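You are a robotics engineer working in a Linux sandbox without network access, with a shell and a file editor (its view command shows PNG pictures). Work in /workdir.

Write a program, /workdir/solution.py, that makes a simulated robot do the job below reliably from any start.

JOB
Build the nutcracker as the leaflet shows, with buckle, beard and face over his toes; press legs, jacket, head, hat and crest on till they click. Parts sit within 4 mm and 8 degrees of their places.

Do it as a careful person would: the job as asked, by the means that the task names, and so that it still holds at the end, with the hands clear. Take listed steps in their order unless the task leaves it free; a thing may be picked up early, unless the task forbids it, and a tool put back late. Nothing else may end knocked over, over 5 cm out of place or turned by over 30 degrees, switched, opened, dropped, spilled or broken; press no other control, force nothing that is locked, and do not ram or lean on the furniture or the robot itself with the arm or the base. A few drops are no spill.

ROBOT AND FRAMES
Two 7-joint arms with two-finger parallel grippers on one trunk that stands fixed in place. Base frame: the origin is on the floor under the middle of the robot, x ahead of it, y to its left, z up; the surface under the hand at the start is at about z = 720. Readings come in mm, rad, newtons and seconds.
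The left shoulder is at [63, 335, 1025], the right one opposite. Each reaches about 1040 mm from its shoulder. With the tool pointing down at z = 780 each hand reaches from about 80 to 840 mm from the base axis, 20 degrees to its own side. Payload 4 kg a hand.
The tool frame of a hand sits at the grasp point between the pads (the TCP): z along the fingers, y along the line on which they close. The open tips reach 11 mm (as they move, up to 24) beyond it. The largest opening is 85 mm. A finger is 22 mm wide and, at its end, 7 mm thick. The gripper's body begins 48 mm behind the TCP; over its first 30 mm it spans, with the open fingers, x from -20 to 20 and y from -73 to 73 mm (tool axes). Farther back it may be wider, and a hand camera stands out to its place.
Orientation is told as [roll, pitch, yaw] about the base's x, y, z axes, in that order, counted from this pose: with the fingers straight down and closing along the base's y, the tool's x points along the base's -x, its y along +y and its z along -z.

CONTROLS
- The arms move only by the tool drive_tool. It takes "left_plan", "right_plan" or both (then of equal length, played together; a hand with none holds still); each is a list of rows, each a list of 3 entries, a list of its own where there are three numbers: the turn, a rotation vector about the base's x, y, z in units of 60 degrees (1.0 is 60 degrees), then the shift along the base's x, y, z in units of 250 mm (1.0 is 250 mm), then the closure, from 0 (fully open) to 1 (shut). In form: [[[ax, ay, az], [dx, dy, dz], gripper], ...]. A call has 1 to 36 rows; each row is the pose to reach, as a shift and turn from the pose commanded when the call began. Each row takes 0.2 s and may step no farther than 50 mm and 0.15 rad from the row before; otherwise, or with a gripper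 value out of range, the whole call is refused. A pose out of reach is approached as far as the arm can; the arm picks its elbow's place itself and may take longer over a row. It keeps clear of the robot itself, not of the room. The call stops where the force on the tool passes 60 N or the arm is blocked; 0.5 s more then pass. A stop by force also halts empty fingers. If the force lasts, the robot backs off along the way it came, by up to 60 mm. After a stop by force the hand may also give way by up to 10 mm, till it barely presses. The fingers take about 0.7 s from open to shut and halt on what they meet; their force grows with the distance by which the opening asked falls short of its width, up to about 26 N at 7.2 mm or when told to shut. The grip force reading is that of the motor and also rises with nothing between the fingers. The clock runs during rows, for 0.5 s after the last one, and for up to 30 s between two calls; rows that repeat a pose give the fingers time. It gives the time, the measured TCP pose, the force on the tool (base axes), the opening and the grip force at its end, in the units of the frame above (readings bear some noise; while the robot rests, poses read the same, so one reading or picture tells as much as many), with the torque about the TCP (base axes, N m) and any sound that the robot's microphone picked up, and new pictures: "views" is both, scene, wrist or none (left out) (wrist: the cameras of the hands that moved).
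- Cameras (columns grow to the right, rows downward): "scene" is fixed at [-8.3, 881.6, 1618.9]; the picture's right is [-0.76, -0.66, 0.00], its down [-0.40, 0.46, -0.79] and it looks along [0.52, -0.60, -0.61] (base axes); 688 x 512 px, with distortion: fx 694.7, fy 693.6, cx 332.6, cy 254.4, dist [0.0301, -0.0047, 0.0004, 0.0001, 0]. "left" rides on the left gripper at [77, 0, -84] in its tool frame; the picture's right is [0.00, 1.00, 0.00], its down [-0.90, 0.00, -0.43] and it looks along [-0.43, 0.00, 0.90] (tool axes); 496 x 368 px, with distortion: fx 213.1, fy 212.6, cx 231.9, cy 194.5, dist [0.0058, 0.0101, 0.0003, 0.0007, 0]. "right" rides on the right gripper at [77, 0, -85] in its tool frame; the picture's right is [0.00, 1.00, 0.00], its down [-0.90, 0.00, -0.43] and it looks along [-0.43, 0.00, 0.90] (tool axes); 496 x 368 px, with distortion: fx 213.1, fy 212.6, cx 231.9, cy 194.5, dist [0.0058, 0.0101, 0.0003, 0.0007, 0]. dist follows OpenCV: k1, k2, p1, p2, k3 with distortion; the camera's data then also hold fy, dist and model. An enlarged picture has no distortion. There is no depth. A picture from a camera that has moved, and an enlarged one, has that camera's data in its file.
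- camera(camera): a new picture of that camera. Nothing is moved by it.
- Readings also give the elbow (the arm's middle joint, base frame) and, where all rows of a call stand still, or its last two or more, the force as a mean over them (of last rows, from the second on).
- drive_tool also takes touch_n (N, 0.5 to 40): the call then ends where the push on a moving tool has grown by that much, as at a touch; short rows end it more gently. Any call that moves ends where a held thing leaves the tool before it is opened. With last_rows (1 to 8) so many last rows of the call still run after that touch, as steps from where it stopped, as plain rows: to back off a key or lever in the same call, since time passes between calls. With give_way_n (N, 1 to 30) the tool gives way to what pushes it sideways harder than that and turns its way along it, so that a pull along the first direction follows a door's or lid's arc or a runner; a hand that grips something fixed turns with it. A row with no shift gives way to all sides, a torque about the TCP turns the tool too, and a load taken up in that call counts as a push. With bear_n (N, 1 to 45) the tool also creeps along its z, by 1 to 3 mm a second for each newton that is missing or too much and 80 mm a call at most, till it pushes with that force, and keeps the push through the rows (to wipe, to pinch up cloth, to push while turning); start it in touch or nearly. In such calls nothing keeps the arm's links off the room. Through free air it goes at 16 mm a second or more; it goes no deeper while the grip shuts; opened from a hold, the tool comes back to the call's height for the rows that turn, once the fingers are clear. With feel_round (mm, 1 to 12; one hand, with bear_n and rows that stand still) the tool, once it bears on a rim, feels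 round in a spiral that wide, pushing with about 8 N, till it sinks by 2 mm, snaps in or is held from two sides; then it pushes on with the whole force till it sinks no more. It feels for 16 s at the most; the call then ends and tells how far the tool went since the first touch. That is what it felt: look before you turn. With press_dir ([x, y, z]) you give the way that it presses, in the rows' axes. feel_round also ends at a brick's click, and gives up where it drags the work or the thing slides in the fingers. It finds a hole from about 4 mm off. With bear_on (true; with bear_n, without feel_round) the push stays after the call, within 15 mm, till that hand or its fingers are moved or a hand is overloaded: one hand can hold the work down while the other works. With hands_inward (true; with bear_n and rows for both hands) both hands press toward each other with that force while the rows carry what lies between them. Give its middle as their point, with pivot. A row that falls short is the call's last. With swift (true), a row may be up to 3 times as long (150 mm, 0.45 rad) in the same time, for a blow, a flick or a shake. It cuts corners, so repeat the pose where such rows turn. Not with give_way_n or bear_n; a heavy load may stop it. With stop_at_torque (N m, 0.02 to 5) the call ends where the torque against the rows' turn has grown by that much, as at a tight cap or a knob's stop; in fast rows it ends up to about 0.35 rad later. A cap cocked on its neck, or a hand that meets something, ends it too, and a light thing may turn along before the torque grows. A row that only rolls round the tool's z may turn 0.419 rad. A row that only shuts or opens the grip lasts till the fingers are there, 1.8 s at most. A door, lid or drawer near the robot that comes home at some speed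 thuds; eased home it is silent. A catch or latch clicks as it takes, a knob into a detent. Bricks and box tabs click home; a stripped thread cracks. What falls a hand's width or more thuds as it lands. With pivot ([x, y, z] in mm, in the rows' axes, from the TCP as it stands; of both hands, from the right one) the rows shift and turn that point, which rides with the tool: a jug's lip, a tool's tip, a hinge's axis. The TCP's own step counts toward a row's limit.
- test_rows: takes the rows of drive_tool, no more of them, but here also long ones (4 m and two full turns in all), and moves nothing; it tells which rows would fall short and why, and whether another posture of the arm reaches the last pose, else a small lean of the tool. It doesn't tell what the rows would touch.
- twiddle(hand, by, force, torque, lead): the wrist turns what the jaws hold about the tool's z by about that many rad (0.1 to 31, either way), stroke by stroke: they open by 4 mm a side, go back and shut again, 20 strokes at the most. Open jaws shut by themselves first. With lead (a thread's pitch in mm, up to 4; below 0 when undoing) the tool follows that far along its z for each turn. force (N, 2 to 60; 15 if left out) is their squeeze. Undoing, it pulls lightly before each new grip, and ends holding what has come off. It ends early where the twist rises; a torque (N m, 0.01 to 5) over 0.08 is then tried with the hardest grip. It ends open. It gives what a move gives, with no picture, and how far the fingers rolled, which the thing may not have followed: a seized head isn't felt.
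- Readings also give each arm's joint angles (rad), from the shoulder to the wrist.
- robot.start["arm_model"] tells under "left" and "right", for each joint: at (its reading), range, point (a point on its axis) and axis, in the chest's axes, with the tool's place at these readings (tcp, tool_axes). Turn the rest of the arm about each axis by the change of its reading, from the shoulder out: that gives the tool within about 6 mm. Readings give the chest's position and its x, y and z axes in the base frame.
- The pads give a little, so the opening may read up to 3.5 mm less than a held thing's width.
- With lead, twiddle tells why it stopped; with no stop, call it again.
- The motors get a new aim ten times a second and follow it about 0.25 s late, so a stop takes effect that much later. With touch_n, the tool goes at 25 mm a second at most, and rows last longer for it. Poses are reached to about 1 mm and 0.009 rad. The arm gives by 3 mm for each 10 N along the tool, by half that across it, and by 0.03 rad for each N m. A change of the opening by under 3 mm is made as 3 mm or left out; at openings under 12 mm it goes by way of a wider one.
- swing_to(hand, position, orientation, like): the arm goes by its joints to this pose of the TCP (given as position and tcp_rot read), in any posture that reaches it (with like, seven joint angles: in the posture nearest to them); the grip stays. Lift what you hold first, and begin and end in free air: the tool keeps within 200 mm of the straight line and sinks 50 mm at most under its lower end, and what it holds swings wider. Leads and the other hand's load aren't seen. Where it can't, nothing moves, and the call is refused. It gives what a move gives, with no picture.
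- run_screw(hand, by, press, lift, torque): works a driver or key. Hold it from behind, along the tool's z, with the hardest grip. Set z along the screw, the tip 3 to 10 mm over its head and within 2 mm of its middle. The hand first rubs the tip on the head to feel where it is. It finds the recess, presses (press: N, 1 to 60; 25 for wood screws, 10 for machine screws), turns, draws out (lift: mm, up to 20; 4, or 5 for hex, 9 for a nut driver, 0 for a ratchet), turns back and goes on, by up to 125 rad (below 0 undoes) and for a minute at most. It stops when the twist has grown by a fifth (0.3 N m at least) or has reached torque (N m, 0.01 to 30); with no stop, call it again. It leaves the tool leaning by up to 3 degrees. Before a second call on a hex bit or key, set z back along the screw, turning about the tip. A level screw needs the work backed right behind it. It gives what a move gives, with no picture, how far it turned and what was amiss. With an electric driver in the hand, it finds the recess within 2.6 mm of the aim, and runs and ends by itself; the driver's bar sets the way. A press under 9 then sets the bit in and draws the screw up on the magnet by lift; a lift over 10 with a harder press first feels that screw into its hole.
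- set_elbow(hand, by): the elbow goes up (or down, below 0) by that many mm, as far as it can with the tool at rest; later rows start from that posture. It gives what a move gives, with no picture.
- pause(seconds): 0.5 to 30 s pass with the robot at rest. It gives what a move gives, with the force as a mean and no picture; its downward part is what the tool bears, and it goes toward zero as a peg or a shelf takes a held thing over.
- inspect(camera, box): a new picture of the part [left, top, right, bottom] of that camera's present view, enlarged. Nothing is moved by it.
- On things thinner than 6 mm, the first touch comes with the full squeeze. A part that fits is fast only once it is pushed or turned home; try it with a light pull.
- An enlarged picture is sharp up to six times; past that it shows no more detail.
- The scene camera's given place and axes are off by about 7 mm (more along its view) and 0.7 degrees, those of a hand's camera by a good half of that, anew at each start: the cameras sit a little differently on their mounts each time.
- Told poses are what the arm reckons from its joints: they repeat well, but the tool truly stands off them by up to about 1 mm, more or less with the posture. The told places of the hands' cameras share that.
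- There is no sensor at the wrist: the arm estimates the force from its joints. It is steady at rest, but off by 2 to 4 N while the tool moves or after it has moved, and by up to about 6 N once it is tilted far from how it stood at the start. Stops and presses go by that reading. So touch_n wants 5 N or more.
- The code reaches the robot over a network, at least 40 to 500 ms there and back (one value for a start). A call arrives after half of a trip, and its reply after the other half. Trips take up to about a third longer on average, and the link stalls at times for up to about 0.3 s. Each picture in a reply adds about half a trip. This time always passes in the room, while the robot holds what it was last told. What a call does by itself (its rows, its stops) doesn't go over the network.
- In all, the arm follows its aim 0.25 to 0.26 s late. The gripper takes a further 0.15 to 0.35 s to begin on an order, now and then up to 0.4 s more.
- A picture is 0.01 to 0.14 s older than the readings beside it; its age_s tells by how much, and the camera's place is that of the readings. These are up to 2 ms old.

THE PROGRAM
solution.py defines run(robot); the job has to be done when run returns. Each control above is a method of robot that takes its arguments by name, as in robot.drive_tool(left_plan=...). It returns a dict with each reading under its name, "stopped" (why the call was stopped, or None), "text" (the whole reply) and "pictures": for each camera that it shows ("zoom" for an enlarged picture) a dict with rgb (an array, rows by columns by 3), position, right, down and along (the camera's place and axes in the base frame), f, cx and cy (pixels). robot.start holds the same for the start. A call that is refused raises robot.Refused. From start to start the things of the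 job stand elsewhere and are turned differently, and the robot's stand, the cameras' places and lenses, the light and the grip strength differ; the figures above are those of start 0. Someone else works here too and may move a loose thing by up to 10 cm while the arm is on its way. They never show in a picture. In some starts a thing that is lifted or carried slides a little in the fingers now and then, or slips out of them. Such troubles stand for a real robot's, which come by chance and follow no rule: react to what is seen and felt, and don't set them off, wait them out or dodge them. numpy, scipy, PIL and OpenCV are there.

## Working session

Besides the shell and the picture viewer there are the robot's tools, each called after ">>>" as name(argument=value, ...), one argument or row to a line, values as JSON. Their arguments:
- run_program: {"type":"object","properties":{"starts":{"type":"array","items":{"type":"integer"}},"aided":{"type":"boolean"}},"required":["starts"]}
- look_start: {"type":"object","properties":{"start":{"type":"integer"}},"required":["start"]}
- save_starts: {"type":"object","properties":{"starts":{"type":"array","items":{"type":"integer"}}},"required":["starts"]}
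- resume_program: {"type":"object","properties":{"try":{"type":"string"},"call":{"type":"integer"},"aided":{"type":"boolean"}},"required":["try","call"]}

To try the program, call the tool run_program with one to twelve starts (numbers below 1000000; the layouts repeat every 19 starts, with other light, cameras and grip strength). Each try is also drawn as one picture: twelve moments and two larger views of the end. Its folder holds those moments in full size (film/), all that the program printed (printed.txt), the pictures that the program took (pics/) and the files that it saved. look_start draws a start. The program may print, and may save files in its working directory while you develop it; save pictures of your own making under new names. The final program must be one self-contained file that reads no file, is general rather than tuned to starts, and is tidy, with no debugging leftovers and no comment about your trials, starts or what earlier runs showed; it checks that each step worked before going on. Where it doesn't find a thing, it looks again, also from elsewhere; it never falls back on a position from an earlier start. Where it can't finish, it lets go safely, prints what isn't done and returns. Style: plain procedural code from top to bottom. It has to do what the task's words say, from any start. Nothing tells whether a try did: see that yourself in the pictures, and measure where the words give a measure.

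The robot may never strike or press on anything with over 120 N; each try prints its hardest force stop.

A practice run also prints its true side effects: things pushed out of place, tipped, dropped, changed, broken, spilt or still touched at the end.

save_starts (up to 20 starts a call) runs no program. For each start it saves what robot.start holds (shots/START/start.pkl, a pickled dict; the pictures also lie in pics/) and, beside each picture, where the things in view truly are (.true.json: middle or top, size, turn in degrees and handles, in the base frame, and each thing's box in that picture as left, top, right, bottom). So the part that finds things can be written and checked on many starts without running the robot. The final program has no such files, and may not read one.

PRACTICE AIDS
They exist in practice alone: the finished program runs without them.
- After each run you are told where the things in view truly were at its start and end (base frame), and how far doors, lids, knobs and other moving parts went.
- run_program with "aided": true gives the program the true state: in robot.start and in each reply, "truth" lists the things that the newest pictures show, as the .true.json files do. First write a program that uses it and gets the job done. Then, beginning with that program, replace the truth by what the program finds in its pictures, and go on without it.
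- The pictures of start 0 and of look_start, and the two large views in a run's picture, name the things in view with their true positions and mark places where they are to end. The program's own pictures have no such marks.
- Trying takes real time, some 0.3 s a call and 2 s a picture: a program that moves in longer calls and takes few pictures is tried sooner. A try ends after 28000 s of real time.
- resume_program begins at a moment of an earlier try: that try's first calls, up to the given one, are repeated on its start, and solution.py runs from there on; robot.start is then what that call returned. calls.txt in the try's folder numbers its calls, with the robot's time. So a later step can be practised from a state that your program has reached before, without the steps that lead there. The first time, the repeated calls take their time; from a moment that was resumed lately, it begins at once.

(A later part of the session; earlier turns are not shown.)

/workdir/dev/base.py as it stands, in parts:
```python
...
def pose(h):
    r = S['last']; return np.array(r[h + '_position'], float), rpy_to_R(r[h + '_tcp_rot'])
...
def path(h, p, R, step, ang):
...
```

View /tmp/a.png

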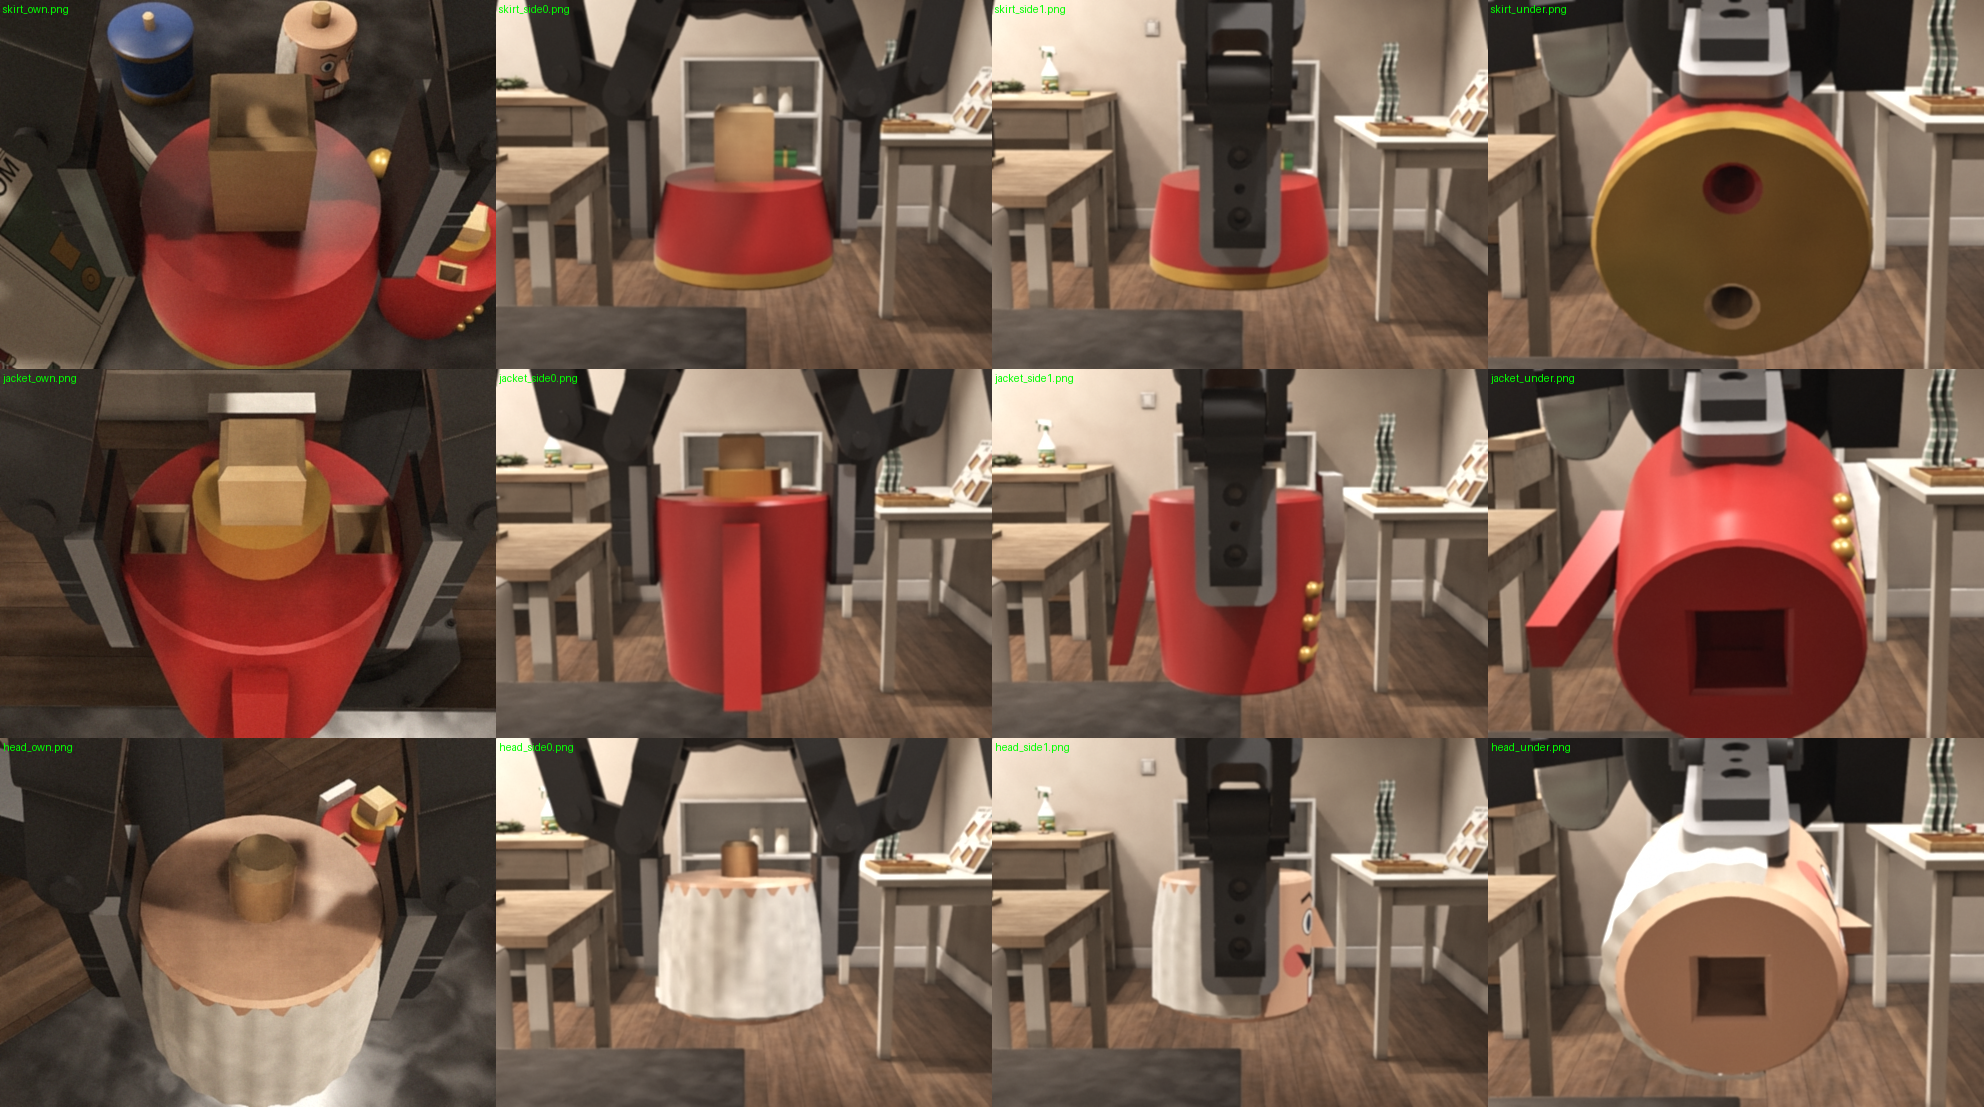

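View /tmp/b.png

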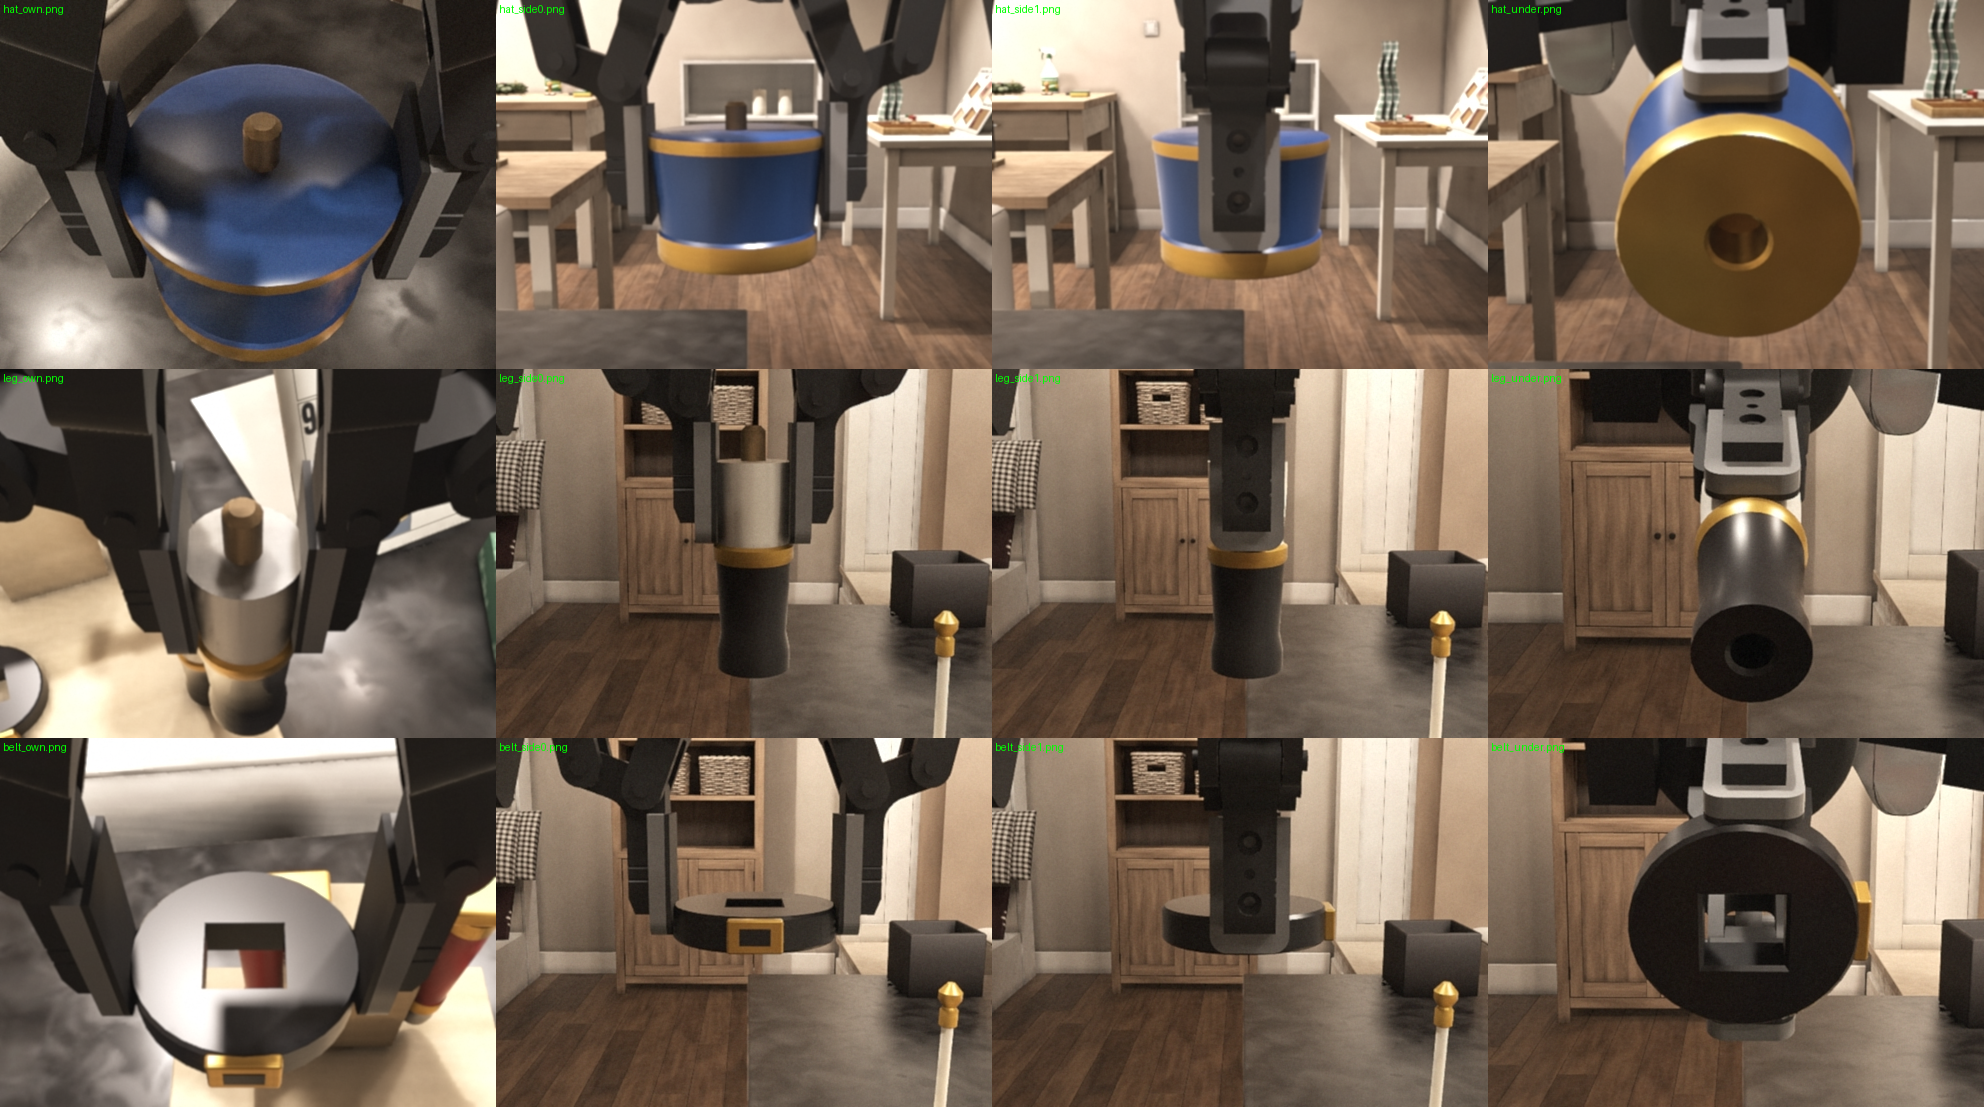

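```bash
cd /workdir; cat > dev/geo.py <<'EOF'
import numpy as np, cv2
from types import SimpleNamespace as Bag
from scipy.spatial.transform import Rotation as Rot
UP = np.array([0.0, 0.0, 1.0])

def unit(v):
    return v / np.maximum(np.linalg.norm(v, axis=-1, keepdims=True), 1e-9)

def frame(rot=np.eye(3), at=(0, 0, 0)):
    T = np.eye(4); T[:3, :3] = rot; T[:3, 3] = at
    return T

def spin(vector):
    return Rot.from_rotvec(vector).as_matrix()

def turn(axis, degrees):
    return Rot.from_euler(axis, degrees, degrees=True).as_matrix()

def apply(T, points):
    return points @ T[:3, :3].T + T[:3, 3]

def turned(colour, *profile, at=(0, 0), sides=32):
    a = np.arange(sides) * 2 * np.pi / sides
    return colour, np.array([np.c_[at[0] + r * np.cos(a), at[1] + r * np.sin(a), np.full(sides, z)] for r, z in profile])

def squared(colour, *profile, at=(0, 0)):
    rings = []
    for hx, hy, z, *dy in profile:
        y = at[1] + sum(dy)
        rings.append([(at[0] + hx, y - hy, z), (at[0] + hx, y + hy, z), (at[0] - hx, y + hy, z), (at[0] - hx, y - hy, z)])
    return colour, np.array(rings, float)

def build(pieces, spacing=2.0):
    solids, edges, skin = [], [], []
    for colour, rings in pieces:
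        m, n = rings.shape[:2]
        nxt = np.roll(rings, -1, 1)
        faces = unit(np.cross(nxt[1:] - rings[:-1], rings[1:] - nxt[:-1]))
        around = np.concatenate([np.tile(-UP, (1, n, 1)), faces, np.tile(UP, (1, n, 1))])
        if colour == 'hole':
            edges += [(rings[i, j], nxt[i, j], s * UP, s * UP, True) for i in range(m) for j in range(n) for s in [1 if rings[0, 0, 2] > 0 else -1]]
            continue
        for i in range(m):
            edges += [(rings[i, j], nxt[i, j], around[i, j], around[i + 1, j], around[i, j] @ around[i + 1, j] < 0.85) for j in range(n)]
        for i in range(m - 1):
            edges += [(rings[i, j], rings[i + 1, j], faces[i, j - 1], faces[i, j], n == 4) for j in range(n)]
            if rings[i + 1, 0, 2] > rings[i, 0, 2]:
                normals = np.vstack([faces[i], -UP, UP])
                solids.append(np.c_[normals, np.sum(normals * np.vstack([rings[i], rings[i, 0], rings[i + 1, 0]]), 1)])
    rows = []
    for a, b, n1, n2, sharp in edges:
        length = np.linalg.norm(b - a)
        k = int(length / spacing + 0.7501)
        rows += [np.r_[a + (b - a) * (i + 0.5) / k, (b - a) / length, n1, n2, sharp] for i in range(k)]
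    e = np.array(rows)
    return Bag(solids=solids, point=e[:, :3], along=e[:, 3:6], n1=e[:, 6:9], n2=e[:, 9:12], sharp=e[:, 12] > 0)

def hidden(solids, points, eye):
    rays = unit(eye - points)
    start = points + 0.4 * rays
    out = np.zeros(len(points), bool)
    for planes in solids:
        gap = planes[:, 3] - 0.03 - start @ planes[:, :3].T
        rate = rays @ planes[:, :3].T
        t = gap / np.where(np.abs(rate) < 1e-9, 1e-9, rate)
        out |= np.where(rate < 0, t, 0).max(1).clip(0) < np.where(rate >= 0, t, 1e4).min(1)
    return out

def view_of(pic):
    T = frame(Rot.from_matrix(np.c_[pic['right'], pic['down'], pic['along']]).as_matrix(), pic['position'])
    img = cv2.GaussianBlur(pic['rgb'].astype(np.float32), (0, 0), 0.8)
    return Bag(told=T, pose=T, f=pic['f'], c=np.array([pic['cx'], pic['cy']]), rgb=pic['rgb'], img=np.sqrt(img + 6) * 12)

def project(view, points):
    X = (points - view.pose[:3, 3]) @ view.pose[:3, :3]
    return view.c + view.f * X[..., :2] / np.maximum(X[..., 2:], 1), X

def seen_edges(model, T, view):
    eye = apply(np.linalg.inv(T), view.pose[:3, 3])
    ray = unit(eye - model.point)
    a, b = np.sum(ray * model.n1, 1), np.sum(ray * model.n2, 1)
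    idx = np.flatnonzero((a * b < 0) | (model.sharp & (a > 0) & (b > 0)))
    uv, X = project(view, apply(T, model.point[idx]))
    h, w = view.rgb.shape[:2]
    idx = idx[(uv > 3).all(1) & (uv < [w - 4, h - 4]).all(1) & (X[:, 2] > 20)]
    return idx[~hidden(model.solids, model.point[idx], eye)]

def sample(img, uv):
    uv = uv.astype(np.float32)
    return cv2.remap(img, uv.reshape(len(uv), -1, 2), None, cv2.INTER_LINEAR, borderMode=cv2.BORDER_REPLICATE).reshape(uv.shape[:-1] + img.shape[2:])

def match_edges(view, points, along, reach):
    uv, X = project(view, points)
    t = unit(project(view, points + 0.1 * along)[0] - uv)
    n = np.c_[-t[:, 1], t[:, 0]]
    steps = np.arange(-np.ceil(reach) - 2, np.ceil(reach) + 2.1)
    strip = uv[:, None, None] + n[:, None, None] * steps[:, None, None] + t[:, None, None] * np.array([-2, 0, 2])[:, None]
    profile = sample(view.img, strip).mean(2)
    slope = np.linalg.norm(profile[:, 2:] - profile[:, :-2], axis=2) / 2
    a, b, c = slope[:, :-2], slope[:, 1:-1], slope[:, 2:]
    worth = ((b >= a) & (b > c)) * b / (b + 4) * np.exp(-(steps[2:-2] / reach) ** 2)
    k = worth.argmax(1); i = np.arange(len(k))
    a, b, c = a[i, k], b[i, k], c[i, k]
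    offset = steps[2:-2][k] + 0.5 * (c - a) / np.maximum(2 * b - a - c, 1e-6)
    weight = np.clip((b - 1.0) / 4, 0, 1) * (worth[i, k] > 0)
    g = view.f / X[:, 2:] * np.c_[n, -np.sum(n * X[:, :2], 1) / X[:, 2]]
    return np.clip(offset, -reach - 1, reach + 1), weight, g, X
EOF
cat > dev/dims.py <<'EOF'
import sys, pickle, json, glob
sys.path.insert(0, '/workdir/dev')
from geo import *
SPEC = dict(
 skirt=(dict(r0=28.5, zb=4, r1=28.2, z1=12, r2=25, h=29, p=9, H=51, c=1.5, s=14, hr=5.5), lambda d: [
    turned('gold', (d.r0, 0), (d.r0, d.zb)), turned('red', (d.r0, d.zb), (d.r1, d.z1), (d.r2, d.h)),
    squared('wood', (d.p, d.p, d.h), (d.p, d.p, d.H - d.c), (d.p - d.c, d.p - d.c, d.H)),
    turned('hole', (d.hr, 0), at=(d.s, 0), sides=12), turned('hole', (d.hr, 0), at=(-d.s, 0), sides=12)]),
 hat=(dict(r0=25.5, zb=7, r1=24, z1=9, r2=27.3, z2=35, r3=27.8, z3=38.5, r4=26.5, h=40, p=3.5, H=49, c=1.2, hr=7), lambda d: [
    turned('gold', (d.r0, 0), (d.r0, d.zb)), turned('blue', (d.r0, d.zb), (d.r1, d.z1), (d.r2, d.z2)), turned('gold', (d.r2, d.z2), (d.r3, d.z3)), turned('blue', (d.r3, d.z3), (d.r4, d.h)),
    turned('wood', (d.p, d.h), (d.p, d.H - d.c), (d.p - d.c, d.H), sides=12), turned('hole', (d.hr, 0), sides=16)]),
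 head=(dict(r0=24, r1=23, h=43, c0=1.2, p=5.5, H=53, c=1.5, nw=3.5, nz=19, ny=31, nt=32, hs=8), lambda d: [
    turned('skin', (d.r0 - d.c0, 0), (d.r0, d.c0), (d.r1, d.h - d.c0), (d.r1 - d.c0, d.h)),
    squared('skin', (d.nw, (d.ny - 20) / 2, d.nz, -(d.ny + 20) / 2), (1.5, 2, d.nt, -22)),
    turned('wood', (d.p, d.h), (d.p, d.H - d.c), (d.p - d.c, d.H), sides=16), squared('hole', (d.hs, d.hs, 0))]),
 jacket=(dict(r0=25.5, r1=28, h=60, c0=1.2, rc=12, zc=67, p=6.5, H=77, c=1.5, hs=10.5, sx=19, sa=5, sb=5, lw=5, ly0=39, ly1=30, lt=2.7, lz0=3, lz1=54, bw=10, bz1=66, bz0=46, bzp=30, by=-30, bt=3), lambda d: [
    turned('red', (d.r0 - d.c0, 0), (d.r0, d.c0), (d.r1, d.h - d.c0), (d.r1 - d.c0, d.h)), turned('gold', (d.rc, d.h), (d.rc, d.zc), sides=24),
    squared('wood', (d.p, d.p, d.zc), (d.p, d.p, d.H - d.c), (d.p - d.c, d.p - d.c, d.H)), squared('hole', (d.hs, d.hs, 0)),
    squared('hole', (d.sa, d.sb, d.h), at=(d.sx, 0)), squared('hole', (d.sa, d.sb, d.h), at=(-d.sx, 0)),
    squared('red', (d.lw, d.lt, d.lz0, d.ly0), (d.lw, d.lt, d.lz1, d.ly1)),
    squared('white', (1, d.bt, d.bzp, d.by + 2), (d.bw, d.bt, d.bz0, d.by), (d.bw, d.bt, d.bz1, d.by))]),
 crest=(dict(r0=9, z0=9, r1=6, z1=12, r2=8.5, z2=15.5, r3=9.5, z3=19, r4=7.5, z4=24, r5=3, H=28, hr=4.7), lambda d: [
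    turned('gold', (d.r0, 0), (d.r0, d.z0), (d.r1, d.z1), (d.r2, d.z2), (d.r3, d.z3), (d.r4, d.z4), (d.r5, d.H), sides=20), turned('hole', (d.hr, 0), sides=12)]),
 plinth=(dict(a=65, b=47, h=22, c0=1, s=14, py=0, p=4, H=37, c=1.3, hx=-50, hy=-28, hr=5, tx=14, ty=-21, tr=10, th=10), lambda d: [
    squared('green', (d.a, d.b, 0), (d.a, d.b, d.h - d.c0), (d.a - d.c0, d.b - d.c0, d.h)), turned('hole', (d.hr, d.h), at=(d.hx, d.hy), sides=12)] +
    [turned('wood', (d.p, d.h), (d.p, d.H - d.c), (d.p - d.c, d.H), at=(k * d.s, d.py), sides=12) for k in (1, -1)] +
    [turned('black', (d.tr, d.h), (d.tr * .92, d.h + .38 * d.th), (d.tr * .71, d.h + .71 * d.th), (d.tr * .38, d.h + .92 * d.th), (.5, d.h + d.th), at=(k * d.tx, d.ty), sides=20) for k in (1, -1)]),
 leg=(dict(r0=12, z0=8, r1=11, z1=16, r2=12.2, z2=36, rb=13, z3=40, z4=42, r3=11.5, r4=12, h=68, p=4, H=79, c=1.3, hr=5), lambda d: [
    turned('black', (d.r0, 0), (d.r0, d.z0), (d.r1, d.z1), (d.r2, d.z2), sides=24), turned('gold', (d.rb, d.z2), (d.rb, d.z3), (d.r3, d.z4), sides=24), turned('white', (d.r3, d.z4), (d.r4, d.h), sides=24),
    turned('wood', (d.p, d.h), (d.p, d.H - d.c), (d.p - d.c, d.H), sides=12), turned('hole', (d.hr, 0), sides=12)]),
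 belt=(dict(r=26, h=10, c0=0.8, hs=9.6, hb=10.8, bw=8, by=-27, bt=1.8, bz0=-0.2, bz1=10.5), lambda d: [
    turned('black', (d.r - d.c0, 0), (d.r, d.c0), (d.r, d.h - d.c0), (d.r - d.c0, d.h)), squared('hole', (d.hs, d.hs, d.h)), squared('hole', (d.hb, d.hb, 0)),
    squared('gold', (d.bw, d.bt, d.bz0), (d.bw, d.bt, d.bz1), at=(0, d.by))]),
 arm=(dict(ex=19, ey=11, ez=7.5, sx=9, r0=10, z0=-7, r1=9, z1=-57, rc=9.7, z2=-66, rh=8, z3=-75.5, px=-13, pa=4, pb=4, pz=-10), lambda d: [
    squared('gold', (d.ex, d.ey, 0), (d.ex, d.ey, d.ez)), turned('gold', (d.r0, d.z0), (d.r0, 0), at=(d.sx, 0), sides=20), turned('red', (d.r1, d.z1), (d.r0, d.z0), at=(d.sx, 0), sides=20),
    turned('gold', (d.rc, d.z2), (d.rc, d.z1), at=(d.sx, 0), sides=20), turned('white', (d.rh * .6, d.z3), (d.rh, d.z3 + 3), (d.rh * .9, d.z2), at=(d.sx, 0), sides=20)]),
 staff=(dict(r=4, z0=136, r1=6.5, z1=147, r2=4.5, z2=150, r3=9, z3=157, z4=161, r4=3, H=171), lambda d: [
    turned('white', (d.r, 17), (d.r, d.z0), sides=16), turned('gold', (d.r1, d.z0), (d.r1, d.z1), (d.r2, d.z2), (d.r3, d.z3), (d.r3, d.z4), (d.r4, d.H), sides=20)]),
 board=(dict(a=85, b=115, h=21, c0=1, px=22, py=11, pc=75, H=110), lambda d: [
    squared('wood', (d.a, d.b, 0), (d.a, d.b, d.h - d.c0), (d.a - d.c0, d.b - d.c0, d.h)), squared('wood', (d.px, d.py, d.h), (d.px, d.py, d.H), at=(0, d.pc))]),
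)
def model(name, d=None):
    return build(SPEC[name][1](Bag(**(d or SPEC[name][0]))))
def overlay(view, items, k=2):
    im = cv2.resize(view.rgb, None, fx=k, fy=k, interpolation=cv2.INTER_CUBIC)
    for m, T in items:
        idx = seen_edges(m, T, view)
        for u, v in project(view, apply(T, m.point[idx]))[0]:
            cv2.circle(im, (int((u + .5) * k), int((v + .5) * k)), 1, (0, 255, 0), -1)
    return im
def load(f):
    x = pickle.load(open(f, 'rb')); v = view_of(x[0]); v.name = f; v.read = x[2] if len(x) > 2 else None; v.truth = x[1]
    return v
def solve(obs, poses, cams, dims, free_dims, reaches, pose_sigma, dim_sigma=1.0):
    """obs: (view, camkey, part, posekey, carrier or None); poses: key -> T ; cams: key -> T"""
    d0 = {k: dict(v) for k, v in dims.items()}
    cols = {}; n = 0
    for k in poses: cols['p', k] = n; n += 6
    for k in cams: cols['c', k] = n; n += 6
    for part in free_dims:
        for k in free_dims[part]: cols['d', part, k] = n; n += 1
    p0 = {k: T.copy() for k, T in poses.items()}
    for reach in reaches:
        ms = {p: model(p, dims[p]) for p in {o[2] for o in obs}}
        dP = {(p, k): (model(p, {**dims[p], k: dims[p][k] + 1e-6}).point - ms[p].point) / 1e-6 for p in free_dims for k in free_dims[p]}
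        A = np.zeros((n, n)); b = np.zeros(n); stats = []
        for view, ck, part, pk, carrier in obs:
            view.pose = view.told @ cams[ck]
            C = np.eye(4) if carrier is None else carrier
            T = C @ poses[pk]; m = ms[part]
            idx = seen_edges(m, T, view)
            if len(idx) == 0: continue
            P = apply(T, m.point[idx])
            off, w, g, X = match_edges(view, P, m.along[idx] @ T[:3, :3].T, reach)
            w = w / (1 + (off / (reach * 0.4)) ** 2)
            gw = g @ view.pose[:3, :3].T
            J = np.zeros((len(idx), n))
            J[:, cols['p', pk]:][:, :6] = np.c_[gw @ C[:3, :3], np.cross(P - T[:3, 3], gw) @ C[:3, :3]]
            J[:, cols['c', ck]:][:, :6] = -np.c_[g, np.cross(X, g)]
            for k in free_dims.get(part, []):
                J[:, cols['d', part, k]] = np.sum(dP[part, k][idx] @ T[:3, :3].T * gw, 1)
            A += J.T @ (J * w[:, None]); b += J.T @ (w * off); stats.append(np.median(np.abs(off)))
        for k in poses:
            s = np.array(pose_sigma(k), float); i = cols['p', k]
            e = np.r_[p0[k][:3, 3] - poses[k][:3, 3], Rot.from_matrix(p0[k][:3, :3] @ poses[k][:3, :3].T).as_rotvec()]
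            A[i:i + 6, i:i + 6] += np.diag(1 / s ** 2); b[i:i + 6] += e / s ** 2
        for k in cams:
            s = np.array([2, 2, 2, .005, .005, .005]) / 3; i = cols['c', k]
            A[i:i + 6, i:i + 6] += np.diag(1 / s ** 2); b[i:i + 6] -= np.r_[cams[k][:3, 3], Rot.from_matrix(cams[k][:3, :3]).as_rotvec()] / s ** 2
        for part in free_dims:
            for k in free_dims[part]:
                i = cols['d', part, k]; A[i, i] += 1 / dim_sigma ** 2; b[i] += (d0[part][k] - dims[part][k]) / dim_sigma ** 2
        x = np.linalg.solve(A, b)
        for k in poses:
            e = x[cols['p', k]:][:6]; poses[k] = frame(spin(e[3:]) @ poses[k][:3, :3], poses[k][:3, 3] + e[:3])
        for k in cams:
            e = x[cols['c', k]:][:6]; cams[k] = cams[k] @ frame(spin(e[3:]), e[:3])
        for part in free_dims:
            for k in free_dims[part]: dims[part][k] += x[cols['d', part, k]]
    for view, ck, *_ in obs: view.pose = view.told @ cams[ck]
    return stats
def sheet(ims, cols, out, sc=1.0):
    h = max(i.shape[0] for i in ims); w = max(i.shape[1] for i in ims)
    W = np.zeros((h * ((len(ims) + cols - 1) // cols), w * cols, 3), np.uint8)
    for k, i in enumerate(ims): W[k // cols * h:k // cols * h + i.shape[0], k % cols * w:k % cols * w + i.shape[1]] = i[::-1, ::-1]
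    cv2.imwrite(out, cv2.resize(W, None, fx=sc, fy=sc, interpolation=cv2.INTER_AREA)[..., ::-1])
def desc(T): return np.round(T[:3, 3], 2), np.round(Rot.from_matrix(T[:3, :3]).as_euler('xyz', degrees=True), 2)
EOF
cat > dev/fit1.py <<'EOF'
from dims import *
D = '/workdir/runs/003_start0/'
dims = {k: dict(v[0]) for k, v in SPEC.items()}
poses = dict(skirt=frame(turn('z', 1), (625, -17, 720)), hat=frame(at=(676, -111, 720)), head=frame(turn('z', -55), np.array([761, -334, 720]) + turn('z', -55) @ [0, 3.5, 0]),
   plinth=frame(turn('z', 151), (642, 133, 720)))
views = {k: [load(D + f'{k}{i}.pkl') for i in range(3)] for k in ['skirt', 'hat', 'head', 'plinth', 'jacket', 'crest']}
obs = [(v, 'r', k, k, None) for k in poses for v in views[k]]
cams = dict(r=np.eye(4))
sig = lambda k: [1, 1, .3, 1e-4, 1e-4, .02]
print(solve(obs, poses, cams, dims, {}, [30, 30, 20, 20, 15, 10, 10, 6, 6, 4, 4], sig))
print(desc(cams['r']), {k: desc(T) for k, T in poses.items()})
sheet([overlay(v, [(model(k, dims[k]), poses[k])]) for v, _, k, _, _ in obs], 3, '/tmp/a.png', 0.6)
EOF
cd dev; time python3 fit1.py
```

```text
[np.float64(0.7372946441173553), np.float64(1.2868996858596802), np.float64(1.1672906875610352), np.float64(1.0146621856838465), np.float64(1.0763322860002518), np.float64(0.8916676566004753), np.float64(1.6021572798490524), np.float64(1.1946761310100555), np.float64(1.286312311887741), np.float64(0.9177835211157799), np.float64(0.7979662790894508), np.float64(1.260287493467331)]
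(array([-1.78, -1.27,  1.93]), array([0.11, 0.29, 0.27])) {'skirt': (array([624.2 , -16.76, 719.95]), array([0.  , 0.  , 1.39])), 'hat': (array([ 675.64, -111.03,  720.67]), array([ 0.  ,  0.  , -1.21])), 'head': (array([ 763.57, -331.71,  720.58]), array([  0.  ,  -0.  , -54.95])), 'plinth': (array([641.48, 132.98, 721.51]), array([ -0.  ,   0.  , 150.63]))}
real	0m2.094s
user	0m1.988s
sys	0m0.261s
```

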